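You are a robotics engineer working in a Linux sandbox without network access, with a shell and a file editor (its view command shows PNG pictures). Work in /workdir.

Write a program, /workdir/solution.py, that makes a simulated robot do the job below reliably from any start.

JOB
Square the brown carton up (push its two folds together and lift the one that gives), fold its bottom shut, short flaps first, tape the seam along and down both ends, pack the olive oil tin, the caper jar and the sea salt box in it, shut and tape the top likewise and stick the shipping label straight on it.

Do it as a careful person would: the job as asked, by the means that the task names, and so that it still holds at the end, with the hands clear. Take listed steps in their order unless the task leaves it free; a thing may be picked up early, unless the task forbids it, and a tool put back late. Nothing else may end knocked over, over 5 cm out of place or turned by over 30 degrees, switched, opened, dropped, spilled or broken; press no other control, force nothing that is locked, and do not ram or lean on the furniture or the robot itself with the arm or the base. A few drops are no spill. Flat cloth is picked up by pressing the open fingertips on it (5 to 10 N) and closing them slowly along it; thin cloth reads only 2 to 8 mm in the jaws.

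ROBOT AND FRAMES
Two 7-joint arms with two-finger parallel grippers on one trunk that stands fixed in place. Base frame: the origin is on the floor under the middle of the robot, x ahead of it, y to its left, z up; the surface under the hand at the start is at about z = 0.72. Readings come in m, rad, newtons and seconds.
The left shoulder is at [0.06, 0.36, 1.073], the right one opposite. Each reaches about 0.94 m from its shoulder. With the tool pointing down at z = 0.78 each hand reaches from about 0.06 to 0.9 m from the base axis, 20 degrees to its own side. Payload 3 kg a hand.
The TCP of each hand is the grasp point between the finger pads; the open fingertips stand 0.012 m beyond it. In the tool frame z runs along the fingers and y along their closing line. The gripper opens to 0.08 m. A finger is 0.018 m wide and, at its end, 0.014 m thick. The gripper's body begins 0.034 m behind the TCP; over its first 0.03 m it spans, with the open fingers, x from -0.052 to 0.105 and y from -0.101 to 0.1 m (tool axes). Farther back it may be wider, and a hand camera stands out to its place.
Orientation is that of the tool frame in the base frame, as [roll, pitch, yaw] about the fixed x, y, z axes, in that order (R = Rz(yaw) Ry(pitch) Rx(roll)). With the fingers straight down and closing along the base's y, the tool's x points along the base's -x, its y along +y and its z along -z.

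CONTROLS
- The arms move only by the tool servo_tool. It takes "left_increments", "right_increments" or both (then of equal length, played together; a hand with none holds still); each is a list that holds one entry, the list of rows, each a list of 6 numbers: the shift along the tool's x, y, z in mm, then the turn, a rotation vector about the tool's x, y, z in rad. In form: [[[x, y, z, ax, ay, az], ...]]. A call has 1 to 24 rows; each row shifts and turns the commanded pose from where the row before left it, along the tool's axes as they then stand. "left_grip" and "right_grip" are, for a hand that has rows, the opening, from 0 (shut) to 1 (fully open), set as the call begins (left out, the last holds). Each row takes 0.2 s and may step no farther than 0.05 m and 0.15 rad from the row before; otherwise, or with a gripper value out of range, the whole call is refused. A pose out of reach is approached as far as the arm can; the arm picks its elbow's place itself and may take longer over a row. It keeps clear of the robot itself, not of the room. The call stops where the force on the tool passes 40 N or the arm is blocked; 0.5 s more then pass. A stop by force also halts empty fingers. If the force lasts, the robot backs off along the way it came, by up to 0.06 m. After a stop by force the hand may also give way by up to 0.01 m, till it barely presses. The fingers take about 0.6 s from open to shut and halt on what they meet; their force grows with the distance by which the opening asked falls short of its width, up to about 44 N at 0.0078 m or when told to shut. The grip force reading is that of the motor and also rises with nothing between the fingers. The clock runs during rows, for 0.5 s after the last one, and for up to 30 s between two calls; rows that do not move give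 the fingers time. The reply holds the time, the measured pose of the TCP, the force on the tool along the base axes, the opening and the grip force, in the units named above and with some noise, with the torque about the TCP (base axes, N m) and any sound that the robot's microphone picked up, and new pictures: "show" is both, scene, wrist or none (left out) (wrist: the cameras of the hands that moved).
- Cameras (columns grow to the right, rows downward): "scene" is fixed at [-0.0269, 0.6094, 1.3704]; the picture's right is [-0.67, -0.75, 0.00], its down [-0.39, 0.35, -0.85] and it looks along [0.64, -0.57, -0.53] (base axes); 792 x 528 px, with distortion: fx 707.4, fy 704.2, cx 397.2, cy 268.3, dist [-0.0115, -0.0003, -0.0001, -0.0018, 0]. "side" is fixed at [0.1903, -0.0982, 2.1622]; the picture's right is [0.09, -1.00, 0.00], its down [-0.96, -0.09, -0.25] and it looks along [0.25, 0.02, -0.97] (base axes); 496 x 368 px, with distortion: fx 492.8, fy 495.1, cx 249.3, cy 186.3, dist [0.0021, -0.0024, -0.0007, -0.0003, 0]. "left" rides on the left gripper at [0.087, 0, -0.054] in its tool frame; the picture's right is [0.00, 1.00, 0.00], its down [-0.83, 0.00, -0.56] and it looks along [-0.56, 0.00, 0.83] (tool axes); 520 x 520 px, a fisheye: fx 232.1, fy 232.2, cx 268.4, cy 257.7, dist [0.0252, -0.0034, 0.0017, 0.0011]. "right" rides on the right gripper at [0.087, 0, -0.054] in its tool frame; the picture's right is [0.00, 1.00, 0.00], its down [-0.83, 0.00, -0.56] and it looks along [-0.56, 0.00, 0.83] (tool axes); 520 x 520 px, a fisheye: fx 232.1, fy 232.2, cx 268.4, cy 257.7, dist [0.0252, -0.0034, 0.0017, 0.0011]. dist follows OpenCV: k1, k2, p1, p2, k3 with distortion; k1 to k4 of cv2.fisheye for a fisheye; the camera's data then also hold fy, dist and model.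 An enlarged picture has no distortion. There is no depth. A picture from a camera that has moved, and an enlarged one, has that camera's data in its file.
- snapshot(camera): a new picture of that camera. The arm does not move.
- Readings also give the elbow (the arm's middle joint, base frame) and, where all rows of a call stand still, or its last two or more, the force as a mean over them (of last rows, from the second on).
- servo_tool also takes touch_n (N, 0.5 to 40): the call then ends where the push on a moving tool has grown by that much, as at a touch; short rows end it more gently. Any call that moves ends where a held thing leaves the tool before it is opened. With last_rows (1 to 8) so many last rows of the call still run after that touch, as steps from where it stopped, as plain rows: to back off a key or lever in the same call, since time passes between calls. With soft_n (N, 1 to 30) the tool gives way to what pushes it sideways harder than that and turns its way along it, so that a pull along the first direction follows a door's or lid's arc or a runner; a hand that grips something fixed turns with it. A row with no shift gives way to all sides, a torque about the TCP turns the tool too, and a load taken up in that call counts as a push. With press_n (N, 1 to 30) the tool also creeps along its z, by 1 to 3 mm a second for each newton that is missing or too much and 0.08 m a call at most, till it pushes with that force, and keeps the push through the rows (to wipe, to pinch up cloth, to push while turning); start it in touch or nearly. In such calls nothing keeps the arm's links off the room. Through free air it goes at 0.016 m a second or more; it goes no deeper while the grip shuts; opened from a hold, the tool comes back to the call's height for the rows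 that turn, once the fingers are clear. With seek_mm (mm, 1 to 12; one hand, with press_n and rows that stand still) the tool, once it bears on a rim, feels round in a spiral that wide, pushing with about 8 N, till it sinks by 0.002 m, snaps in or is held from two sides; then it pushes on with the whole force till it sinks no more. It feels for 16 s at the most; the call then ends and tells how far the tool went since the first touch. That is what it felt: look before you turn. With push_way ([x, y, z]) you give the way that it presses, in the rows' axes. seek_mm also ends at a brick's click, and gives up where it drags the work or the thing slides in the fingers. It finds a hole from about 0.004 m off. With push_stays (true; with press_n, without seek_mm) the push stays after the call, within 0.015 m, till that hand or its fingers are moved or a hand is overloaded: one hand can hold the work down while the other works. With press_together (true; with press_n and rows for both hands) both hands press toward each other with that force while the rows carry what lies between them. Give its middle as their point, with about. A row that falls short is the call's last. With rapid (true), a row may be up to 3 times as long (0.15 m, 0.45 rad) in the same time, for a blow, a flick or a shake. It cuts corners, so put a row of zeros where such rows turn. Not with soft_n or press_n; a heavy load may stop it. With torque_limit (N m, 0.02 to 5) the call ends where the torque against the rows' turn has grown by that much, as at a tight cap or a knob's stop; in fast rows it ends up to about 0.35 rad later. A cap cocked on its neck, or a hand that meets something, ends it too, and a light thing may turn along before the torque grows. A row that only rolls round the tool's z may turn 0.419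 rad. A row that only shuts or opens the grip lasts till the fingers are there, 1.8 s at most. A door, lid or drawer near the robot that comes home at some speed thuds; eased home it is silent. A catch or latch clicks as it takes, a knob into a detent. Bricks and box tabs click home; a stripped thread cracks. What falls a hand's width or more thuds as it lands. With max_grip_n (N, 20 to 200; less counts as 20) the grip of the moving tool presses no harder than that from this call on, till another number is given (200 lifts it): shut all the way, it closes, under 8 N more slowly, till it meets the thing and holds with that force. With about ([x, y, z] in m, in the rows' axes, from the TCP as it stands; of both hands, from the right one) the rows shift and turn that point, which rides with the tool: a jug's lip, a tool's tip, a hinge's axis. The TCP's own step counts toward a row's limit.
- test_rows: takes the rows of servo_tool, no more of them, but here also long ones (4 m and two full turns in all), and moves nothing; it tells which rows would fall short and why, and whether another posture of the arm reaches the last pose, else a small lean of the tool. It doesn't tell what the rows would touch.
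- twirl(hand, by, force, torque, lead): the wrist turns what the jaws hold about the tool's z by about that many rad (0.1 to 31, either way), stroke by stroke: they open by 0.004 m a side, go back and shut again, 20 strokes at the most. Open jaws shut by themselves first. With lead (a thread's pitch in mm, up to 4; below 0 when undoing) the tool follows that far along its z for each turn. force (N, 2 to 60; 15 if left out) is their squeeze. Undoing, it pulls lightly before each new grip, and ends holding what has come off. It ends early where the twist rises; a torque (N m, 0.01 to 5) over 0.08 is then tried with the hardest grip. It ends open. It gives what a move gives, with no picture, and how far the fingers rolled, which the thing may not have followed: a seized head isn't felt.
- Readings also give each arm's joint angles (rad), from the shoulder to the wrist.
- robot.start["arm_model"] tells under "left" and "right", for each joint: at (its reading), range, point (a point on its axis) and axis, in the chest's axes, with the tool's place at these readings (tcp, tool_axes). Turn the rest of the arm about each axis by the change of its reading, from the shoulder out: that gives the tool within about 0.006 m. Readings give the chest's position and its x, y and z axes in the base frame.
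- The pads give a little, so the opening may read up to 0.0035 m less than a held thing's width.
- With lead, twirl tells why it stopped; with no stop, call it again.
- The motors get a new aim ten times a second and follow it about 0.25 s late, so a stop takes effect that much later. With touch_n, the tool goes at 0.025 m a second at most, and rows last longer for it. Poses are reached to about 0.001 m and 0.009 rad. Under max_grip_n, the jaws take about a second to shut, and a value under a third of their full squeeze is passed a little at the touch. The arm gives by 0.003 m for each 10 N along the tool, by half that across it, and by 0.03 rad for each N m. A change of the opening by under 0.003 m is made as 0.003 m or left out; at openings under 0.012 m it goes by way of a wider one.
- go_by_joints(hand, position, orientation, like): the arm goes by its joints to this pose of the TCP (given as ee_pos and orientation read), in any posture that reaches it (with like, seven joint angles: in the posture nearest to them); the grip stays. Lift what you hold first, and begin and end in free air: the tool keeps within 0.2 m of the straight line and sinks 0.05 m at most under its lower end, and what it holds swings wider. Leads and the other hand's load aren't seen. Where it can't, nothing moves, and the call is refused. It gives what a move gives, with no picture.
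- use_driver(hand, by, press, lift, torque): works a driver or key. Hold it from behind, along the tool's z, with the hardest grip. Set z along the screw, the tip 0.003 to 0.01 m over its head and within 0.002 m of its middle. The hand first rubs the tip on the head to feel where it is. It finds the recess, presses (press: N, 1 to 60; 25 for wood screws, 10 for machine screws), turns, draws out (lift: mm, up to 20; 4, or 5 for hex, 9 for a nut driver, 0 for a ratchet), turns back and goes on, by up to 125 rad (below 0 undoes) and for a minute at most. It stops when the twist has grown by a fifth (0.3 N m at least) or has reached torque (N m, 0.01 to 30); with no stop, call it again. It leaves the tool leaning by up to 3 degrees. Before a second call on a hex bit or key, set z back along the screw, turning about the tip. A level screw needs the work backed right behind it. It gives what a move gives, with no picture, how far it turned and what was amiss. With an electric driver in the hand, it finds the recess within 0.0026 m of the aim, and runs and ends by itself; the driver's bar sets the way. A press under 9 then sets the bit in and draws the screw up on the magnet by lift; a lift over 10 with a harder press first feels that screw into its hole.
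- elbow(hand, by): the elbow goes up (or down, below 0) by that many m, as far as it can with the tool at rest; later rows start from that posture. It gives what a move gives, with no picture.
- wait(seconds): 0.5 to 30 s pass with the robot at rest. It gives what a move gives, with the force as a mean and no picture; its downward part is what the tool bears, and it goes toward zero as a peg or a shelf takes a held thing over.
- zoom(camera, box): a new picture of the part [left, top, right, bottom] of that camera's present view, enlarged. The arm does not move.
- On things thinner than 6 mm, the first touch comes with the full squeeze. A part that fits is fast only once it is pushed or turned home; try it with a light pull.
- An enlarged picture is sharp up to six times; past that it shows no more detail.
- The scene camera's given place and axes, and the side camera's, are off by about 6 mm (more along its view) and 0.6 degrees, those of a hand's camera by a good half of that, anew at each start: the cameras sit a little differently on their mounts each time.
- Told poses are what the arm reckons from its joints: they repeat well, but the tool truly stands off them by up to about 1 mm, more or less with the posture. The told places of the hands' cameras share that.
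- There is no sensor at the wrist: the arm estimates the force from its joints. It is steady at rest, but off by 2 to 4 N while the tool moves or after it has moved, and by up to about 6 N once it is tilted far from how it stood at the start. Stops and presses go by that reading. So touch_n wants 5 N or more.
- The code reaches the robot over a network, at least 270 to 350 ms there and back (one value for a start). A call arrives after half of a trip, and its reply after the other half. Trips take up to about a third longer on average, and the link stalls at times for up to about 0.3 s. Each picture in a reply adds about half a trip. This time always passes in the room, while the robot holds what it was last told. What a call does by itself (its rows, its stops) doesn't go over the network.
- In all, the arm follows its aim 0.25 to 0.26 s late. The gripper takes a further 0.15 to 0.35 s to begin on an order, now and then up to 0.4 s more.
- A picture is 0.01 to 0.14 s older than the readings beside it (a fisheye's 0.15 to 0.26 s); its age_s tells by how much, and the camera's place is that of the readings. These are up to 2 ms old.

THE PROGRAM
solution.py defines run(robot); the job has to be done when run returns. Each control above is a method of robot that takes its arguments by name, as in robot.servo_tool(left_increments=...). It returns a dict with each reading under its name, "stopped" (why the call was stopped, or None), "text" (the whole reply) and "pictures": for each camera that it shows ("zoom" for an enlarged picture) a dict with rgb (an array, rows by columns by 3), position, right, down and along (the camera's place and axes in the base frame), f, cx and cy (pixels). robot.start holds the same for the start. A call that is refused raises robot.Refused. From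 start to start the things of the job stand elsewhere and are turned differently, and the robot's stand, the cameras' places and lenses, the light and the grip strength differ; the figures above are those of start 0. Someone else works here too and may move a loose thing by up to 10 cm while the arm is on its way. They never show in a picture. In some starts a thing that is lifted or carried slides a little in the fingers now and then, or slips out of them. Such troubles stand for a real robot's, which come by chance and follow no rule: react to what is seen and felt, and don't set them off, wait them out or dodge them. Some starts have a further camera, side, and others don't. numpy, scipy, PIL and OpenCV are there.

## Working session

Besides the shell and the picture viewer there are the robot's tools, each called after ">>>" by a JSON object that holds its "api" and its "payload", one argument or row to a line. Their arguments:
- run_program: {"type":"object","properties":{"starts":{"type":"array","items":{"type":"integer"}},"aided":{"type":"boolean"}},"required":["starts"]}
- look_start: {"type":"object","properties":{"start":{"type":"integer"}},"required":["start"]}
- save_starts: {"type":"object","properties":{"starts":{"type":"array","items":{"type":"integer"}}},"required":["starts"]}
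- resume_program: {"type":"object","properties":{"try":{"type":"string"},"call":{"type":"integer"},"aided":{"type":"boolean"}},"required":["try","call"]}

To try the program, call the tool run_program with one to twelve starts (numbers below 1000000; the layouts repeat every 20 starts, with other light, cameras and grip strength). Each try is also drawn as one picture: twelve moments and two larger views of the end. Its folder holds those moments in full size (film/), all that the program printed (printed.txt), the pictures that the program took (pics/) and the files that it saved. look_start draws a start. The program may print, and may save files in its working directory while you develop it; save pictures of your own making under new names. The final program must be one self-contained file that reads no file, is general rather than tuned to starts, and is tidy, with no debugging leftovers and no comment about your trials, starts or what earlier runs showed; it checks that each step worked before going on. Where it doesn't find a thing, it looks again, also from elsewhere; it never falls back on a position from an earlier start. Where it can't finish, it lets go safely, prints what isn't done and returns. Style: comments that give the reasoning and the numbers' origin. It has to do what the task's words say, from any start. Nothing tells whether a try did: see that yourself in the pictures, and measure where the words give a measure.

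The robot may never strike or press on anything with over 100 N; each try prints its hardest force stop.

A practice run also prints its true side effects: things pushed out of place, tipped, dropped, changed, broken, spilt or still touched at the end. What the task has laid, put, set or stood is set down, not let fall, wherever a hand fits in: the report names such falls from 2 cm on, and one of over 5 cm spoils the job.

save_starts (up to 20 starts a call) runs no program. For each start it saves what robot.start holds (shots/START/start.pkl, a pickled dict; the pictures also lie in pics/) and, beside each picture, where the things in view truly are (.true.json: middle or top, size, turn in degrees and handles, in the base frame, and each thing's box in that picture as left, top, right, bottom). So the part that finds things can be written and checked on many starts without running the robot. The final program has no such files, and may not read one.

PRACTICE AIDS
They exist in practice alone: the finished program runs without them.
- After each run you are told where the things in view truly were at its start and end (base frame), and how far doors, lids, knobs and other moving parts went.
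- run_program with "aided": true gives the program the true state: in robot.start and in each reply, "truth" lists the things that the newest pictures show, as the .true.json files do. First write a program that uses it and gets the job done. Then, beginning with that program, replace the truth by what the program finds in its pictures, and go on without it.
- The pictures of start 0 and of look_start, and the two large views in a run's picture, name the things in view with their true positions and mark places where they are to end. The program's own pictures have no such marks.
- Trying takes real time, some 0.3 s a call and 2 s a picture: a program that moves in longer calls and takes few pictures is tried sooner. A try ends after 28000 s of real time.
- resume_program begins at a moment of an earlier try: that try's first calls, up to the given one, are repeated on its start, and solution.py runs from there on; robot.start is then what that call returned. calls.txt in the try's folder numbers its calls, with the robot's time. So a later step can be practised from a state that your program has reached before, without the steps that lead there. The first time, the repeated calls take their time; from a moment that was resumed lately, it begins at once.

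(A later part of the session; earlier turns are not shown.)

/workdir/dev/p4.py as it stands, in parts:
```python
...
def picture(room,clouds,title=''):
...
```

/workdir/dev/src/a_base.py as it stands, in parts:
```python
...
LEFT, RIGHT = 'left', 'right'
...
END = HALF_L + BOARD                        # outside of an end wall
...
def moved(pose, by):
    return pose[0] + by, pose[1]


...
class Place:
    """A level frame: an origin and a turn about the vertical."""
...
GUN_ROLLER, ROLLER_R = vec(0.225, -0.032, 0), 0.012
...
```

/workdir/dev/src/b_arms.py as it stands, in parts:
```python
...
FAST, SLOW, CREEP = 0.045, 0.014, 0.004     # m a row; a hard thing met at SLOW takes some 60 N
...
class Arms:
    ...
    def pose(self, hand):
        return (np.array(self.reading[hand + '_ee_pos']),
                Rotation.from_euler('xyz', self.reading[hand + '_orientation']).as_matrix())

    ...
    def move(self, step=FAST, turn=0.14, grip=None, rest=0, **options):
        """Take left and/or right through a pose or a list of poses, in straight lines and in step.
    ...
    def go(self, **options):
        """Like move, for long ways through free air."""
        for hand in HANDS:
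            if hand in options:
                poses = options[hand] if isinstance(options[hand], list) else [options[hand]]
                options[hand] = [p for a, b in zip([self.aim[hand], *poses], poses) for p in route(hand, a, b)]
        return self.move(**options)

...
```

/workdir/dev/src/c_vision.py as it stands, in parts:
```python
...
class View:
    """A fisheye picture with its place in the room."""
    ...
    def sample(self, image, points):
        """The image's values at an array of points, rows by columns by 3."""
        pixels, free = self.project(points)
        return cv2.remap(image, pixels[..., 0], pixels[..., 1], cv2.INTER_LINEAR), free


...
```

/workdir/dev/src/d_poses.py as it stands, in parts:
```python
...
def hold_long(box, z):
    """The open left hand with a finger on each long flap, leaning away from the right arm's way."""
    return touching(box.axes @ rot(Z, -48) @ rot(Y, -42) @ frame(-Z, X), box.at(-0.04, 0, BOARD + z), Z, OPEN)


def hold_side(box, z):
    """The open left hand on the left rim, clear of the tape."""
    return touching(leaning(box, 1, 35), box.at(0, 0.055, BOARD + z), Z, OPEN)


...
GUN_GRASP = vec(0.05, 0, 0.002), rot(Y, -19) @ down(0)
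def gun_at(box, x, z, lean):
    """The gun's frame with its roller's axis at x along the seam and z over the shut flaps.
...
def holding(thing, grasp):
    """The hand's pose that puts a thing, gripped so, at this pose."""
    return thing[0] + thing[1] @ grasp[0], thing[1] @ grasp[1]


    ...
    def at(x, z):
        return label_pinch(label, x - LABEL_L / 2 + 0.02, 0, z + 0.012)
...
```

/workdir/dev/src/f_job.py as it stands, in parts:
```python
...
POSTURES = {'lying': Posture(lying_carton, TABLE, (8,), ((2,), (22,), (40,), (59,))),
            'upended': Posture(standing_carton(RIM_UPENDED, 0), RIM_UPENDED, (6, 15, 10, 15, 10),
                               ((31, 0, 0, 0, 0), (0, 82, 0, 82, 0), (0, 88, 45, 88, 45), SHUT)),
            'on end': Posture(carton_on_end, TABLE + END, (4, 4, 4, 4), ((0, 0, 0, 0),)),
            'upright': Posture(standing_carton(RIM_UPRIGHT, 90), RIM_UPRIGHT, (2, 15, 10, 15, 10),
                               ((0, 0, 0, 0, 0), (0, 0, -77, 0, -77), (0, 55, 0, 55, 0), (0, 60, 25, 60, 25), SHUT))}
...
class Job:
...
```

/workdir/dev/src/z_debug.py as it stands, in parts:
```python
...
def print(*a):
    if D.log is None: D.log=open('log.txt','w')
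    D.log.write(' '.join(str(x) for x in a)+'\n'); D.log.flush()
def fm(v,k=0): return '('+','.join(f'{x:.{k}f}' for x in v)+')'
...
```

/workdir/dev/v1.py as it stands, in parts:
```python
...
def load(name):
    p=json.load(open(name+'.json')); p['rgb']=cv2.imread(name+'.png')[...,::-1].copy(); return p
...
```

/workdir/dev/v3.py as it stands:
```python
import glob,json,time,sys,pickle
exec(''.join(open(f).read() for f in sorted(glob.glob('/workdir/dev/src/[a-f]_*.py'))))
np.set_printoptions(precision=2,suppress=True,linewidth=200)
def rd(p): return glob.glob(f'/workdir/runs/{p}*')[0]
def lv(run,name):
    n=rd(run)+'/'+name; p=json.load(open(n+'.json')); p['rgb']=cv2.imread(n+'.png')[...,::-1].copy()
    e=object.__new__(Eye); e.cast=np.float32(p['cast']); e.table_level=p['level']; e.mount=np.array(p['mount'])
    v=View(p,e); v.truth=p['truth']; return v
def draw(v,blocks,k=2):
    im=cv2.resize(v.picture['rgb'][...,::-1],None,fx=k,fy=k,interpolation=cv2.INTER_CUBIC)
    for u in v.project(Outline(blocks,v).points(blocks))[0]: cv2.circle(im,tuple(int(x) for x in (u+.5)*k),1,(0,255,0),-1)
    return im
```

```bash
cd /workdir/dev; ./G 70 1 3 4 5 6 13 | grep -v "moved olive\|moved caper\|moved sea" | cut -c1-200
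```

```text
== 070_start1
[1] #8
  #64 FORCE right (-4,-27,3)
[5] #118
  gun lifted handle (-15.4,-0.1,0.0) centre (85.3,17.2,1.1) ff24 o22.1
  gun after handle (-14.0,0.6,0.6) centre (86.1,17.4,1.7) ff24 o22.1
  tape (1.000,0.064,0.066) v180l
[9] #236
[10] #259
  #274 servo stopped in row 9 (left hand): the force on the tool changed by as much as was asked; the commanded pose now lies on the row's line, as far along as the tool got
[11] #281
[13] #317
[14] #335
  tape (1.000,0.072,0.072) v403l
[15] #404
  label ('(-1.3,36.8,3.7)', 0.15808865549030315)
DONE t1055
== 070_start3
[1] #8
  #65 FORCE right (-3,-27,2)
[5] #120
  gun lifted handle (-14.1,-0.5,-1.0) centre (86.5,16.3,-2.4) ff23 o22.1
  gun after handle (-13.7,-0.4,-2.1) centre (87.3,16.7,-1.4) ff23 o22.1
  tape (1.000,0.066,0.010) v182l
shutting and taping the bottom: the tape covers 100% of the seam and runs 10 mm down one end
  TROUBLE1 #183 shut_and_tape:2014
  #205 moved red tape gun (603,-510,749)->(603,-504,749) yaw12.0 tilt0
  tape (1.000,0.066,0.010) v244l
  tape (1.000,0.066,0.010) v306l
  tape (1.000,0.066,0.010) v369l
FAILED #375 Trouble('shutting and taping the bottom failed 4 times')
run:2208 do:1392
== 070_start4
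[1] #8
  #58 FORCE right (-12,-24,-0)
[2] #69
  hover v074l (3.2,0.9) 0.0 a0.39 b0.41
turning its bottom up: the carton seems to have been moved
  TROUBLE1 #74 upend:1741 tip_over:1720 hover:1508 check_carton:2177 check_carton:1504
  #78 servo left hand out of reach, approached as far as the arm can: row 5 (row 5: the arm would meet the robot's body; short by 0.004 m and 0.0 rad)
[3] #105
folding the short bottom flaps: the carton seems to have been moved
  TROUBLE2 #108 fold_bottom_short:1799 hover:1508 check_carton:2177 check_carton:1504
[5] #146
shutting and taping the bottom: the carton seems to have been moved
  TROUBLE3 #149 shut_and_tape:1999 fold_long:1880 hover:1508 check_carton:2177 check_carton:1504
  gun lifted handle (-15.3,0.4,-0.0) centre (85.3,17.8,-0.7) ff21 o22.0
  gun after handle (-14.1,0.3,-0.2) centre (85.9,17.8,-0.2) ff21 o22.0
  tape (1.000,0.010,0.010) v225l
shutting and taping the bottom: the tape covers 100% of the seam and runs 10 mm down one end
  TROUBLE4 #226 shut_and_tape:2014
shutting and taping the bottom: the carton seems to have been moved
  tape (1.000,0.010,0.010) v315l
FAILED #321 Trouble('shutting and taping the bottom failed 4 times')
run:2208 do:1392
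== 070_start5
[4] #86
moving it to where it is taped: the carton seems to have been moved
  TROUBLE1 #89 shift_to_station:1815 hover:1508 check_carton:2177 check_carton:1504
[5] #113
  gun lifted handle (-14.3,0.1,-0.6) centre (86.3,17.9,-0.6) ff33 o22.1
  gun after handle (-14.6,0.4,-0.9) centre (86.5,17.1,-0.3) ff33 o22.1
  tape (1.000,0.066,0.068) v175l
[7] #200
  hover v205l (-8.4,7.1) -0.4 a0.42 b0.10
[9] #231
[10] #254
[11] #276
[14] #329
  tape (1.000,0.072,0.072) v395l
[15] #396
  label ('(5.3,37.5,3.7)', -0.310665746182508)
DONE t1008
== 070_start6
[1] #8
squaring the carton: the carton seems to have been moved
  TROUBLE1 #49 square:1681 check_carton:2177 check_carton:1504
  #72 FORCE left (5,25,4)
  #72 FORCE right (-5,-27,4)
[5] #126
  gun lifted handle (-13.8,-0.4,-0.4) centre (87.5,17.1,-0.2) ff39 o22.1
  gun after handle (-12.9,0.6,0.1) centre (87.2,17.0,0.4) ff39 o22.1
  tape (1.000,0.066,0.068) v188l
[6] #189
laying it on its end: the carton is not as expected
  TROUBLE2 #213 lay_on_end:1778 see_carton:1474
[7] #224
  hover v229l (1.5,3.5) 1.5 a0.42 b0.21
[9] #255
[10] #277
[11] #299
[14] #352
  tape (1.000,0.072,0.072) v418l
[15] #419
  label ('(-0.0,37.0,3.7)', 0.2828761423372441)
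DONE t1112
== 070_start13
[1] #8
  #44 FORCE left (-1,27,8)
  #44 FORCE right (0,-26,0)
[5] #99
  gun lifted handle (-13.5,0.0,-1.4) centre (87.0,17.1,-1.0) ff25 o21.8
  gun after handle (-13.1,0.8,-0.9) centre (88.0,17.6,-0.8) ff25 o21.8
  tape (1.000,0.064,0.010) v161l
shutting and taping the bottom: the tape covers 100% of the seam and runs 10 mm down one end
  TROUBLE1 #162 shut_and_tape:2014
  tape (1.000,0.064,0.066) v224l
[9] #280
[10] #304
[11] #326
[14] #379
  tape (1.000,0.072,0.026) v447l
shutting and taping the top: the tape covers 100% of the seam and runs 26 mm down one end
  tape (1.000,0.072,0.072) v513l
[15] #514
  find_label bel None
  label ('(0.3,35.7,3.7)', -0.178363353137442)
DONE t1298
```

```bash
cd /workdir/dev; cat > t9.py <<'EOF'
exec(open('v3.py').read())
ims=[]
for run,n in (('070_start3',182),('070_start4',225),('070_start13',161),('070_start13',447),('070_start5',175)):
    fits=[json.loads(l) for l in open(rd(run+'/')+'fits.txt')] if 0 else [json.loads(l) for l in open(f'/workdir/runs/{run}/fits.txt')]
    f=[f for f in fits if f[2][0]==f'v{n}l'][0]; box=Place(*f[3][:3],POSTURES[f[0]].z); row=[]
    for name,s in zip(f[2],(1,-1)):
        p=json.load(open(f'/workdir/runs/{run}/{name}.json')); p['rgb']=cv2.imread(f'/workdir/runs/{run}/{name}.png')[...,::-1].copy()
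        e=object.__new__(Eye); e.cast=np.float32(p['cast']); e.table_level=p['level']; e.mount=np.array(p['mount']); v=View(p,e)
        g=np.array([[box.at(s*END,y,-d) for y in np.arange(-.08,.08,.0008)] for d in np.arange(-.01,.1,.0008)])
        sat=v.sample(v.saturation.astype(np.float32),g)[0]
        row+=[v.sample(v.picture['rgb'],g)[0][...,::-1],cv2.cvtColor(np.uint8(np.clip(sat*200,0,255)),cv2.COLOR_GRAY2BGR)]
        print(run,name,'tape',sat[15:100:8,90:110].mean(1),'card',sat[15:100:8,[44,156]].mean(1))
    ims.append(np.hstack(row))
cv2.imwrite('/tmp/a.jpg',np.vstack(ims),[1,92])
EOF
python3 t9.py
```

```text
070_start3 v182l tape [0.84 0.83 0.82 0.81 0.81 0.8  0.78 0.78 0.74 0.54 0.39] card [0.36 0.36 0.37 0.37 0.38 0.37 0.37 0.37 0.37 0.37 0.37]
070_start3 v183r tape [0.39 0.37 0.38 0.39 0.39 0.39 0.4  0.39 0.39 0.39 0.38] card [0.37 0.38 0.39 0.39 0.39 0.39 0.39 0.39 0.4  0.4  0.39]
070_start4 v225l tape [0.4  0.31 0.31 0.31 0.31 0.34 0.54 0.75 0.71 0.49 0.34] card [0.3  0.29 0.31 0.31 0.31 0.31 0.31 0.31 0.31 0.31 0.3 ]
070_start4 v226r tape [0.35 0.34 0.35 0.35 0.35 0.35 0.35 0.35 0.35 0.35 0.35] card [0.36 0.36 0.38 0.37 0.37 0.37 0.35 0.36 0.36 0.35 0.34]
070_start13 v161l tape [0.81 0.81 0.81 0.79 0.78 0.79 0.77 0.76 0.68 0.46 0.37] card [0.35 0.35 0.37 0.37 0.37 0.37 0.36 0.36 0.36 0.37 0.36]
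070_start13 v162r tape [0.38 0.35 0.37 0.38 0.38 0.37 0.37 0.37 0.37 0.38 0.37] card [0.35 0.36 0.37 0.37 0.37 0.38 0.38 0.37 0.37 0.37 0.37]
070_start13 v447l tape [0.82 0.86 0.84 0.83 0.83 0.83 0.82 0.81 0.8  0.78 0.76] card [0.35 0.36 0.37 0.37 0.36 0.37 0.37 0.37 0.37 0.36 0.36]
070_start13 v448r tape [0.93 1.05 0.89 0.45 0.37 0.38 0.48 0.84 0.97 0.95 0.96] card [0.36 0.36 0.37 0.37 0.37 0.38 0.37 0.38 0.37 0.37 0.37]
070_start5 v175l tape [0.8  0.79 0.79 0.78 0.77 0.77 0.76 0.75 0.71 0.51 0.38] card [0.37 0.36 0.38 0.38 0.38 0.38 0.37 0.38 0.38 0.37 0.37]
070_start5 v176r tape [0.83 1.04 1.04 1.03 1.04 1.05 1.03 1.02 0.96 0.6  0.39] card [0.34 0.34 0.36 0.36 0.37 0.37 0.37 0.37 0.37 0.36 0.37]
```

View /tmp/a.jpg

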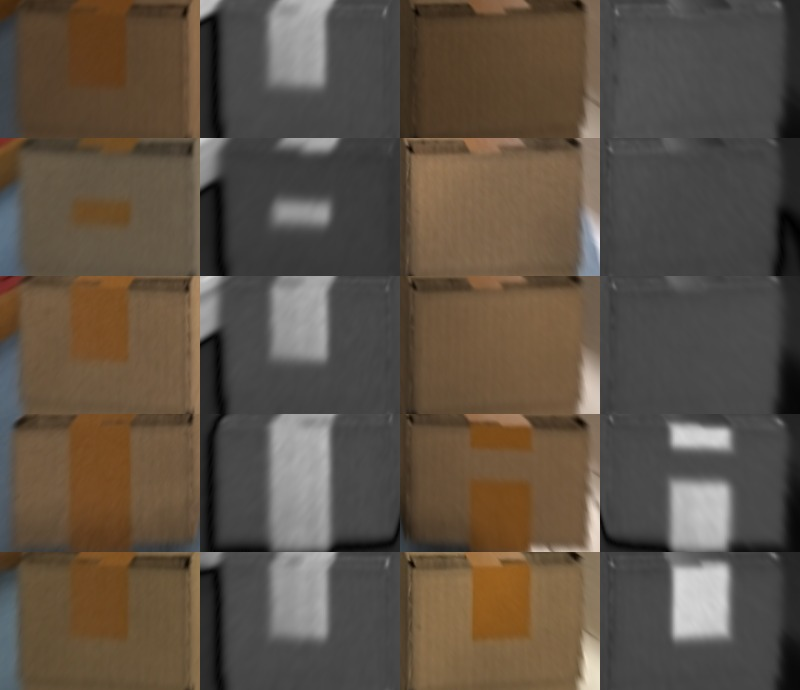

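```bash
cd /workdir/dev; for k in 3 4 13 1 5; do echo == $k; n=$(grep -n "tape (" ../runs/070_start$k/log.txt | head -1 | sed 's/.*v\([0-9]*\)l/\1/'); awk -v n=$n '$1>=n-27 && $1<=n-11' ../runs/070_start$k/q.txt | sed 's/ L(.*) R(/ R(/' | cut -c1-100; grep "snap" ../runs/070_start$k/log.txt | head -2; done
```

```text
== 3
155 332 servo R(644,-82,1000) F(0,3,-4) o22.7 q(0.1,0.9,0.0,1.2,1.0,1.9,1.3)
156 337 servo R(602,-113,1076) F(-3,-2,-4) o22.1 q(0.1,0.5,0.0,1.5,1.0,1.9,1.1)
157 341 servo R(549,-153,1078) F(-1,-0,8) o22.4 q(0.0,0.3,0.0,1.8,0.9,1.9,0.9)
158 343 servo R(550,-153,1078) F(-1,-0,8) o22.4 q(0.0,0.3,0.0,1.8,0.9,1.9,0.9)
159 349 servo R(549,-153,1078) F(-2,-1,7) o22.4 q(0.0,0.4,0.0,1.8,0.9,1.9,0.9)
160 351 servo R(550,-153,1078) F(-1,0,8) o22.4 q(0.0,0.4,0.0,1.8,0.9,1.9,0.9)
161 354 servo R(549,-153,1077) F(-1,-1,7) o22.4 q(0.0,0.4,0.0,1.8,0.9,1.9,0.9)
162 360 servo R(399,-267,1081) F(-0,2,8) o22.4 q(-0.1,-0.1,-0.1,2.4,0.8,1.9,0.2)
163 362 servo R(345,-308,1073) F(-4,-1,4) o22.7 q(-0.2,-0.2,-0.2,2.5,0.7,1.9,0.0)
164 368 servo R(287,-351,1038) F(-3,-1,-5) o22.1 q(-0.2,-0.3,-0.3,2.7,0.6,1.9,-0.4)
165 373 servo R(281,-355,989) F(-6,-2,-4) o22.7 q(-0.2,-0.1,-0.4,2.7,0.6,1.8,-0.6)
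166 375 servo R(281,-356,980) F(-6,-3,-4) o22.7 q(-0.2,-0.1,-0.4,2.7,0.6,1.8,-0.6)
167 376 servo R(281,-356,975) F(-5,-4,-3) o22.7 q(-0.2,-0.1,-0.4,2.7,0.6,1.8,-0.7)
168 379 servo R(300,-341,994) F(-6,-3,-5) o22.7 q(-0.2,-0.1,-0.3,2.7,0.6,1.8,-0.4)
169 381 servo R(282,-355,994) F(-2,-1,-4) o22.7 q(-0.2,-0.1,-0.3,2.7,0.6,1.8,-0.4)
170 385 servo R(531,-417,1151) F(-3,-2,-4) o22.1 q(-0.2,0.4,-0.2,1.5,0.7,2.3,0.6)
171 386 servo R(531,-417,1150) F(-3,-2,-5) o22.1 q(-0.2,0.4,-0.2,1.5,0.7,2.3,0.6)
  #168 servo heard: snap
  #230 servo heard: snap
== 4
198 404 servo R(575,-36,1076) F(2,1,-6) o22.0 q(0.2,0.6,0.1,1.5,1.0,1.9,1.1)
199 408 servo R(526,-80,1078) F(4,3,4) o22.0 q(0.1,0.3,0.1,1.8,1.0,1.8,0.9)
200 410 servo R(526,-80,1078) F(4,2,4) o22.0 q(0.1,0.3,0.1,1.8,1.0,1.8,0.9)
201 416 servo R(526,-80,1078) F(2,2,5) o22.0 q(0.1,0.3,0.1,1.8,1.0,1.8,0.9)
202 418 servo R(526,-80,1078) F(2,2,4) o22.2 q(0.1,0.3,0.1,1.8,1.0,1.8,0.9)
203 420 servo R(526,-80,1078) F(3,2,4) o22.2 q(0.1,0.3,0.1,1.8,1.0,1.8,0.9)
204 426 servo R(386,-206,1081) F(2,3,6) o22.4 q(-0.0,-0.1,-0.1,2.4,0.9,1.8,0.3)
205 429 servo R(336,-251,1072) F(2,3,0) o22.4 q(-0.1,-0.3,-0.1,2.6,0.8,1.9,0.1)
206 434 servo R(282,-299,1038) F(2,2,-6) o22.2 q(-0.1,-0.3,-0.3,2.7,0.7,1.9,-0.4)
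207 439 servo R(276,-304,988) F(-0,0,-5) o22.8 q(-0.1,-0.2,-0.3,2.8,0.7,1.8,-0.6)
208 441 servo R(276,-304,980) F(0,-0,-5) o22.8 q(-0.1,-0.1,-0.3,2.8,0.7,1.8,-0.6)
209 443 servo R(275,-305,974) F(-0,-0,-5) o22.8 q(-0.1,-0.1,-0.3,2.8,0.7,1.7,-0.6)
210 446 servo R(293,-288,994) F(-0,1,-6) o22.8 q(-0.1,-0.2,-0.3,2.7,0.7,1.7,-0.4)
211 448 servo R(301,-281,1000) F(-2,-1,-7) o22.8 q(-0.1,-0.2,-0.2,2.7,0.7,1.7,-0.3)
212 450 servo R(284,-297,1000) F(2,2,-5) o22.8 q(-0.1,-0.2,-0.3,2.7,0.7,1.8,-0.3)
213 453 servo R(529,-345,1151) F(0,0,-7) o22.0 q(-0.1,0.3,-0.2,1.6,0.7,2.3,0.6)
214 455 servo R(529,-345,1150) F(1,1,-7) o22.0 q(-0.1,0.3,-0.2,1.6,0.7,2.3,0.6)
  #199 servo heard: snap, rip, rip, rip
  #211 servo heard: snap
== 13
134 287 servo R(631,-70,1001) F(4,3,-4) o23.0 q(0.1,0.8,0.1,1.2,0.9,1.9,1.3)
135 292 servo R(591,-103,1076) F(0,-1,-3) o21.8 q(0.1,0.5,0.0,1.5,0.9,1.9,1.1)
136 296 servo R(540,-145,1079) F(1,0,10) o22.2 q(0.1,0.3,0.0,1.8,0.9,1.9,0.9)
137 298 servo R(540,-145,1079) F(1,-0,9) o22.2 q(0.1,0.3,0.0,1.8,0.9,1.9,0.9)
138 304 servo R(540,-145,1079) F(-0,-2,8) o22.2 q(0.1,0.3,0.0,1.8,0.9,1.9,0.9)
139 306 servo R(540,-145,1079) F(0,-2,8) o22.2 q(0.1,0.3,0.0,1.8,0.9,1.9,0.9)
140 309 servo R(540,-145,1079) F(1,-2,8) o22.2 q(0.1,0.3,0.0,1.8,0.9,1.9,0.9)
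141 314 servo R(394,-264,1082) F(2,1,11) o22.2 q(-0.1,-0.1,-0.1,2.4,0.8,1.9,0.2)
142 317 servo R(342,-307,1073) F(1,-0,3) o22.6 q(-0.2,-0.2,-0.2,2.5,0.7,1.9,0.0)
143 322 servo R(286,-353,1038) F(1,-2,-3) o22.2 q(-0.2,-0.2,-0.3,2.7,0.6,1.9,-0.4)
144 327 servo R(279,-358,989) F(-3,-4,-2) o22.2 q(-0.2,-0.1,-0.4,2.7,0.6,1.8,-0.6)
145 329 servo R(280,-358,981) F(-3,-3,-2) o22.2 q(-0.2,-0.1,-0.4,2.7,0.6,1.8,-0.7)
146 331 servo R(279,-358,975) F(-2,-5,-1) o22.2 q(-0.2,-0.1,-0.4,2.7,0.6,1.8,-0.7)
147 334 servo R(298,-342,994) F(-3,-4,-5) o22.2 q(-0.2,-0.1,-0.3,2.7,0.6,1.8,-0.4)
148 336 servo R(281,-357,994) F(2,1,-2) o22.2 q(-0.2,-0.1,-0.3,2.7,0.5,1.8,-0.5)
149 340 servo R(532,-409,1151) F(-1,-3,-5) o21.8 q(-0.2,0.4,-0.2,1.5,0.7,2.3,0.6)
150 341 servo R(531,-410,1151) F(-1,-2,-4) o21.8 q(-0.2,0.4,-0.2,1.5,0.7,2.3,0.6)
  #147 servo heard: snap
  #210 servo heard: snap
== 1
153 339 servo R(638,-66,1002) F(2,3,-1) o22.6 q(0.1,0.9,0.2,1.2,0.9,1.9,1.3)
154 344 servo R(596,-99,1078) F(-1,0,-2) o22.1 q(-0.0,0.5,0.2,1.5,0.9,1.9,1.1)
155 348 servo R(544,-140,1079) F(-1,2,6) o22.1 q(-0.1,0.3,0.2,1.8,0.9,1.8,0.9)
156 350 servo R(544,-140,1079) F(-1,1,6) o22.1 q(-0.1,0.3,0.2,1.8,0.9,1.8,0.9)
157 356 servo R(544,-140,1079) F(-1,0,6) o22.1 q(-0.1,0.3,0.2,1.8,0.9,1.8,0.9)
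158 358 servo R(544,-140,1079) F(-2,1,6) o22.1 q(-0.1,0.3,0.2,1.8,0.9,1.8,0.9)
159 361 servo R(544,-140,1079) F(-1,0,5) o22.1 q(-0.1,0.3,0.2,1.8,0.9,1.8,0.9)
160 367 servo R(396,-257,1082) F(1,2,11) o22.1 q(-0.2,-0.1,0.0,2.4,0.8,1.9,0.2)
161 369 servo R(343,-298,1074) F(0,1,6) o22.1 q(-0.3,-0.2,-0.1,2.5,0.8,1.9,0.0)
162 375 servo R(286,-343,1038) F(-2,1,-3) o22.1 q(-0.4,-0.2,-0.2,2.7,0.6,1.9,-0.4)
163 380 servo R(280,-347,988) F(-6,-1,-1) o22.3 q(-0.3,-0.1,-0.2,2.7,0.6,1.8,-0.6)
164 382 servo R(280,-347,980) F(-5,-1,-2) o22.3 q(-0.3,-0.1,-0.2,2.7,0.6,1.8,-0.6)
165 384 servo R(280,-347,974) F(-5,0,-3) o22.3 q(-0.3,-0.1,-0.2,2.7,0.6,1.8,-0.7)
166 386 servo R(299,-332,993) F(-4,-0,-2) o22.3 q(-0.3,-0.1,-0.2,2.7,0.6,1.8,-0.4)
167 389 servo R(281,-347,993) F(-2,0,-2) o22.3 q(-0.3,-0.1,-0.2,2.7,0.6,1.8,-0.5)
168 393 servo R(530,-404,1151) F(-2,1,-3) o22.1 q(-0.3,0.4,-0.1,1.6,0.7,2.3,0.6)
169 394 servo R(530,-404,1151) F(-2,1,-2) o22.1 q(-0.3,0.4,-0.1,1.6,0.7,2.3,0.6)
  #166 servo heard: snap
  #389 servo heard: snap
== 5
148 310 servo R(637,-71,1001) F(6,4,-2) o22.1 q(0.1,0.8,0.1,1.2,0.9,1.9,1.3)
149 316 servo R(596,-104,1077) F(2,-1,-1) o22.1 q(0.0,0.5,0.2,1.5,0.9,1.9,1.1)
150 320 servo R(543,-144,1079) F(3,1,10) o22.1 q(-0.0,0.3,0.1,1.8,0.9,1.8,0.9)
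151 322 servo R(544,-145,1079) F(2,-0,10) o22.1 q(-0.0,0.3,0.1,1.8,0.9,1.8,0.9)
152 328 servo R(544,-145,1079) F(3,-0,10) o22.1 q(-0.0,0.3,0.1,1.8,0.9,1.8,0.9)
153 330 servo R(544,-145,1079) F(1,1,10) o22.1 q(-0.0,0.3,0.1,1.8,0.9,1.8,0.9)
154 332 servo R(543,-145,1078) F(1,1,10) o22.1 q(-0.0,0.3,0.1,1.8,0.9,1.8,0.9)
155 338 servo R(396,-260,1082) F(1,-1,15) o22.1 q(-0.2,-0.1,0.0,2.4,0.8,1.9,0.2)
156 341 servo R(343,-302,1074) F(2,1,9) o22.1 q(-0.3,-0.2,-0.1,2.5,0.7,1.9,-0.0)
157 346 servo R(285,-348,1038) F(-4,-3,-0) o22.1 q(-0.3,-0.3,-0.2,2.7,0.6,1.9,-0.4)
158 352 servo R(278,-352,988) F(-5,-4,-2) o22.4 q(-0.3,-0.1,-0.2,2.7,0.6,1.8,-0.6)
159 353 servo R(278,-353,979) F(-2,-4,-1) o22.4 q(-0.3,-0.1,-0.2,2.7,0.6,1.8,-0.6)
160 355 servo R(278,-352,973) F(-5,-4,-3) o22.4 q(-0.3,-0.1,-0.2,2.7,0.6,1.8,-0.7)
161 358 servo R(297,-337,992) F(-5,-2,-5) o22.4 q(-0.3,-0.1,-0.2,2.7,0.6,1.8,-0.4)
162 360 servo R(280,-351,994) F(0,-0,-5) o22.4 q(-0.3,-0.1,-0.2,2.7,0.6,1.8,-0.5)
163 364 servo R(530,-408,1150) F(0,-1,-4) o22.1 q(-0.3,0.4,-0.1,1.6,0.7,2.3,0.6)
164 365 servo R(530,-408,1150) F(0,-1,-3) o22.1 q(-0.3,0.4,-0.1,1.6,0.7,2.3,0.6)
  #161 servo heard: snap
  #381 servo heard: snap, rip
```

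```bash
cd /workdir/dev; cat > e46.py <<'EOF'
def st(job,tag):
    a=job.arms; r=a.reading; p,R=a.pose(RIGHT); aim=a.aim[RIGHT]; b=job.box
    tw=Rotation.from_matrix(R@aim[1].T).as_rotvec()@b.y
    print('   ',tag,'o%.1f'%(r['right_opening']*1000),'F',fm(np.array(r['right_contact_force'])@b.axes,1),'My %.2f'%(np.array(r['right_moment'])@b.y),'d',fm((p-aim[0])@b.axes*1000,1),'tw %.1f'%(tw*1000),'t%.0f'%r['clock'])
def roll_tape(self):
    arms, box, r = self.arms, self.box, ROLLER_R
    def gun(x, z, lean): return holding(gun_at(box, x, z, lean), GUN_GRASP)
    def mv(tag,*a,**k): arms.move(right=gun(*a),**{'step':0.003,'rest':2,**k}); st(self,tag+str(np.round(np.array(a)*(1000,1000,1))))
    arms.go(right=[moved(gun(0.06, 0.11, -10), -box.y * 0.1), gun(END + 0.02, 0.08, -15), gun(END + 0.03, 0.02, -25)], step=0.03, turn=0.1)
    mv('free',END+r+0.012,-0.04,-25,step=0.02); mv('free',END+r+0.004,-0.04,-25)
    for p in (0,.003,.006,.009,.012,.015): mv('in',END+r-p,-0.04,-25)
    for z,p in ((-.03,.017),(-.02,.019),(-.01,.021),(-.004,.022)): mv('up',END+r-p,z,-25,step=0.005)
    mv('c',END+r-.016,.006,-24); mv('c',END+0.0,r+.005,-20); mv('c',END-0.012,r+.005,-12); mv('c',END-0.018,r-.004,-10); mv('top',0.05,r-.004,-5,step=.005)
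    arms.move(left=hold_long(box, 0.04), step=0.01)
    arms.go(left=[moved(hold_long(box, 0.08), box.y * 0.15), moved(hold_side(box, 0.08), box.y * 0.1), hold_side(box, 0.015)])
    arms.move(left=hold_side(box, -0.008), step=0.003, rest=2)
    mv('top',-0.04,r-.004,15,step=.008); mv('top',0.01-END,r-.004,30,step=.008)
    mv('c',-END-r/2,r-.005,40); mv('c',-END-r-.004,.002,54); mv('c',-END-r-.004,-.006,54)
    for p in (0,.003,.006,.009,.012): mv('in',-END-r+p,-.008,54)
    for z,p in ((-.018,.014),(-.028,.016),(-.038,.018),(-.05,.02)): mv('dn',-END-r+p,z,54,step=.0035)
    arms.heard=''
    for lean in (54,50,46,42,38):
        mv('cut',-END-r+.02,-.05,lean,turn=.03)
        if 'snap' in arms.heard: break
    mv('off',-END-0.03,-.05,lean,step=CREEP)
    arms.move(right=[gun(-END - 0.04, 0.05, 30), moved(gun(-END, 0.08, 0), -box.y * 0.2)], step=0.03, turn=0.1)
    arms.move(left=hold_side(box, 0.05), step=0.02)
Job.roll_tape=roll_tape
TRIES=1
Job.check_carton=lambda *a:None
EOF
./B 070_start4 5 last=6 e46.py
```

```text
resume 070_start4 call 146
```

>>> {"api": "resume_program", "payload": {
  "try": "070_start4",
  "call": 146,
  "aided": true
}}

```text
start 4: the program ran to its end; ended at 500 s after 91 calls; force stops 0; side effects: none; picture: runs/071_start4/film.png
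truly, at the start (base frame, m): brown carton middle [0.552, -0.034, 0.722], turned -95.0 degrees; olive oil tin middle [0.421, 0.143, 0.74], turned -178.0 degrees; brown carton inside top [0.508, -0.03, 0.793], turned -95.0 degrees; caper jar middle [0.358, 0.236, 0.753], turned 135.0 degrees; sea salt box middle [0.583, 0.157, 0.74], turned -43.0 degrees; shipping label middle [0.704, 0.076, 0.795], turned -69.0 degrees; green lid middle [0.463, 0.365, 0.732], turned -90.0 degrees; blue lid middle [0.548, 0.365, 0.732], turned -90.0 degrees; black lid middle [0.378, 0.365, 0.732], turned -90.0 degrees; yellow stopper middle [0.633, 0.365, 0.733], turned -90.0 degrees; oregano pot middle [0.463, 0.44, 0.743], turned -90.0 degrees; salt pot middle [0.548, 0.44, 0.743], turned -90.0 degrees; brown carton back top flap middle [0.626, -0.181, 0.731], turned to 0.0 degrees (shut 90.0, open 0.0); oil cruet middle [0.633, 0.44, 0.767], turned -90.0 degrees; brown carton back wall middle [0.54, -0.173, 0.731], turned to 178.0 degrees (shut 90.0, open 0.0); pepper pot middle [0.378, 0.44, 0.743], turned -90.0 degrees
truly, at the end (base frame, m): brown carton middle [0.397, -0.084, 0.841], turned -137.0 degrees; olive oil tin middle [0.421, 0.143, 0.74], turned -178.0 degrees; brown carton inside top [0.447, -0.136, 0.886], turned -137.0 degrees; caper jar middle [0.358, 0.236, 0.753], turned 135.0 degrees; sea salt box middle [0.583, 0.157, 0.74], turned -43.0 degrees; shipping label middle [0.704, 0.076, 0.795], turned -69.0 degrees; brown carton right bottom flap middle [0.394, -0.186, 0.888], turned to 90.0 degrees (shut 90.0, open 0.0); brown carton left bottom flap middle [0.497, -0.088, 0.888], turned to 90.0 degrees (shut 90.0, open 0.0); brown carton back bottom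 flap middle [0.469, -0.165, 0.892], turned to 90.3 degrees (shut 90.0, open 0.0); brown carton front bottom flap middle [0.422, -0.11, 0.892], turned to 90.3 degrees (shut 90.0, open 0.0); brown carton right wall middle [0.368, -0.21, 0.841], turned to 88.4 degrees (shut 90.0, open 0.0); brown carton left wall middle [0.523, -0.064, 0.841], turned to 88.4 degrees (shut 90.0, open 0.0); brown carton back wall middle [0.493, -0.191, 0.841], turned to 91.6 degrees (shut 90.0, open 0.0); brown carton right top flap middle [0.367, -0.21, 0.759], turned to -0.0 degrees (shut 90.0, open 0.0); brown carton left top flap middle [0.523, -0.064, 0.759], turned to 0.0 degrees (shut 90.0, open 0.0); brown carton front top flap middle [0.398, -0.084, 0.755], turned to 1.9 degrees (shut 90.0, open 0.0)
truly, parts that move: brown carton back top flap turns from 90 (shut) to 0 (open) degrees: 0 at the start, -1.6 to 1.5 on the way, 1.5 at the end; brown carton back wall turns from 90 (shut) to 0 (open) degrees: 178 at the start, 81.2 to 178 on the way, 91.6 at the end; brown carton left bottom flap turns from 90 (shut) to 0 (open) degrees: 0 at the start, 0 to 140.7 on the way, 90 at the end; brown carton front bottom flap turns from 90 (shut) to 0 (open) degrees: 0 at the start, -0.2 to 90.4 on the way, 90.3 at the end; brown carton left wall turns from 90 (shut) to 0 (open) degrees: 2 at the start, 2 to 98.8 on the way, 88.4 at the end; brown carton back bottom flap turns from 90 (shut) to 0 (open) degrees: 0 at the start, -1.3 to 90.3 on the way, 90.3 at the end; brown carton left top flap turns from 90 (shut) to 0 (open) degrees: 0 at the start, 0 to 0 on the way, 0 at the end; brown carton front top flap turns from 90 (shut) to 0 (open) degrees: 0 at the start, 0 to 4 on the way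, 1.9 at the end
```

```bash
cd /workdir/dev; ./L | grep -v "see \|plan_\|find_\|refit" | cut -c1-130
```

```text
/workdir/runs/071_start4
[5] shutting and taping the bottom #147 t297
    free[133. -40. -25.] o22.0 F (2.0,0.6,-5.2) My 0.48 d (-0.5,1.9,0.1) tw 2.4 t378
    free[125. -40. -25.] o22.0 F (2.9,0.2,-5.5) My 0.49 d (-0.7,2.1,-0.1) tw 2.4 t380
    in[121. -40. -25.] o22.0 F (4.6,0.1,-5.7) My 0.28 d (0.2,1.7,0.5) tw -6.6 t382
    in[118. -40. -25.] o22.0 F (6.4,0.4,-5.8) My 0.01 d (0.5,2.0,0.2) tw -14.9 t383
    in[115. -40. -25.] o22.4 F (7.1,0.5,-5.7) My -0.08 d (0.6,1.8,0.8) tw -17.4 t384
    in[112. -40. -25.] o22.6 F (7.6,0.4,-5.6) My -0.21 d (1.4,1.8,0.2) tw -18.2 t386
    in[109. -40. -25.] o23.2 F (7.6,-0.1,-5.7) My -0.21 d (0.5,1.8,0.1) tw -16.8 t387
    in[106. -40. -25.] o23.6 F (6.8,-0.8,-5.6) My -0.29 d (0.7,1.8,0.8) tw -18.1 t389
    up[104. -30. -25.] o23.8 F (6.3,-0.3,-7.0) My -0.31 d (0.6,1.6,0.2) tw -19.6 t390
    up[102. -20. -25.] o24.0 F (5.9,0.4,-6.9) My -0.40 d (0.8,1.8,-0.2) tw -18.0 t392
    up[100. -10. -25.] o24.4 F (5.7,-0.3,-6.2) My -0.26 d (1.0,1.3,0.2) tw -18.0 t394
    up[ 99.  -4. -25.] o24.4 F (5.0,-0.5,-6.6) My -0.15 d (1.2,1.2,0.4) tw -16.9 t396
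    c[105.   6. -24.] o24.0 F (2.4,0.1,-6.4) My 0.17 d (0.1,1.5,0.0) tw -3.7 t398
    c[109.  17. -20.] o22.0 F (1.3,0.3,-7.6) My 0.39 d (-0.6,1.3,0.3) tw 3.1 t401
    c[ 97.  17. -12.] o22.0 F (2.1,0.0,-6.1) My 0.35 d (-0.5,1.7,0.3) tw 0.5 t404
    c[ 91.   8. -10.] o22.2 F (3.7,0.5,5.6) My 0.98 d (-0.2,1.5,4.1) tw 15.1 t406
    top[50.  8. -5.] o22.4 F (3.3,0.5,6.5) My 0.79 d (0.7,1.7,4.2) tw 9.0 t410
    top[-40.   8.  15.] o22.2 F (4.0,1.7,8.7) My -0.05 d (0.4,0.6,4.6) tw -21.5 t427
    top[-99.   8.  30.] o22.8 F (3.7,-0.6,0.9) My 0.11 d (-0.6,0.9,0.5) tw -12.6 t431
    c[-115.    7.   40.] o22.6 F (1.5,0.5,-0.3) My 0.09 d (-0.3,0.4,0.8) tw -3.4 t436
    c[-125.    2.   54.] o22.2 F (3.3,-0.2,-5.4) My 0.67 d (-0.2,0.5,0.2) tw -4.3 t441
    c[-125.   -6.   54.] o22.2 F (1.9,-0.1,-4.5) My 0.43 d (-0.3,0.4,-0.7) tw -4.3 t442
    in[-121.   -8.   54.] o22.2 F (0.8,0.3,-5.8) My 0.50 d (-0.1,0.4,-0.7) tw -4.3 t444
    in[-118.   -8.   54.] o22.4 F (-1.9,0.0,-5.4) My 0.97 d (-1.2,0.5,-0.5) tw 9.6 t446
    in[-115.   -8.   54.] o22.6 F (-2.2,0.4,-5.5) My 0.94 d (-1.1,0.4,-0.3) tw 11.4 t447
    in[-112.   -8.   54.] o23.2 F (-2.6,0.5,-5.7) My 1.07 d (-1.2,-0.2,0.1) tw 12.4 t448
    in[-109.   -8.   54.] o23.6 F (-2.5,0.3,-6.1) My 0.89 d (-1.0,0.6,0.0) tw 12.1 t450
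    dn[-107.  -18.   54.] o23.8 F (-1.3,0.0,-4.4) My 1.15 d (-0.9,0.1,-0.5) tw 14.0 t452
    dn[-105.  -28.   54.] o24.2 F (-1.4,0.7,-4.9) My 0.96 d (-0.7,0.2,-0.1) tw 15.8 t453
    dn[-103.  -38.   54.] o24.4 F (-1.8,0.1,-5.0) My 0.95 d (-0.9,-0.1,-0.3) tw 15.8 t455
    dn[-101.  -50.   54.] o24.8 F (-2.2,-0.3,-3.6) My 1.09 d (-0.8,0.1,0.0) tw 14.0 t457
    cut[-101.  -50.   54.] o24.8 F (-2.1,-0.4,-3.8) My 1.09 d (-0.8,0.1,0.0) tw 14.0 t459
  #215 servo heard: snap
    cut[-101.  -50.   50.] o24.8 F (-4.1,1.3,-4.7) My 0.89 d (-0.7,-0.1,0.7) tw 3.7 t461
    off[-139.  -50.   50.] o24.6 F (2.9,0.0,-6.7) My 0.52 d (1.0,1.2,0.6) tw 0.6 t464
  tape (1.000,0.066,0.010) v228l
shutting and taping the bottom: the tape covers 100% of the seam and runs 10 mm down one end
  TROUBLE1 #229 shut_and_tape:2014 
FAILED #234 Trouble('shutting and taping the bottom failed 1 times')
run:2208 do:1392 
```

```bash
cd /workdir; ls; ls dev dev/src; wc -l dev/src/*
```

```text
dev
pics
runs
shots
solution.py
start0
dev:
B
G
L
M
_r.py
aik.py
c1.py
c2.py
col.py
e1.py
e10.py
e11.py
e12.py
e13.py
e14.py
e15.py
e16.py
e17.py
e18.py
e19.py
e2.py
e20.py
e21.py
e22.py
e23.py
e24.py
e25.py
e26.py
e27.py
e28.py
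e29.py
e3.py
e30.py
e31.py
e32.py
e33.py
e34.py
e35.py
e36.py
e37.py
e38.py
e39.py
e4.py
e40.py
e41.py
e42.py
e43.py
e44.py
e45.py
e46.py
e5.py
e6.py
e7.py
e8.py
e9.py
hovers.pkl
k1.py
k2.py
k3.py
k4.py
k5.py
kin.py
lib0.py
lib1.py
lib2.py
lib3.py
lib4.py
mk.sh
ortho.py
p1.py
p2.py
p3.py
p4.py
p5.py
p6.py
p7.py
rooms.pkl
s1.py
s2.py
s3.py
s4.py
s5.py
s6.py
s7.py
s8.py
s9.py
src
src_bak1
src_bak2
sub.py
t1.py
t2.py
t3.py
t4.py
t5.py
t6.py
t7.py
t8.py
t9.py
tab.py
v1.py
v2.py
v3.py
x1.py

dev/src:
a_base.py
b_arms.py
c_vision.py
d_poses.py
e_room.py
f_job.py
z_debug.py
   214 dev/src/a_base.py
   172 dev/src/b_arms.py
   376 dev/src/c_vision.py
   235 dev/src/d_poses.py
   356 dev/src/e_room.py
   726 dev/src/f_job.py
   135 dev/src/z_debug.py
  2214 total
```

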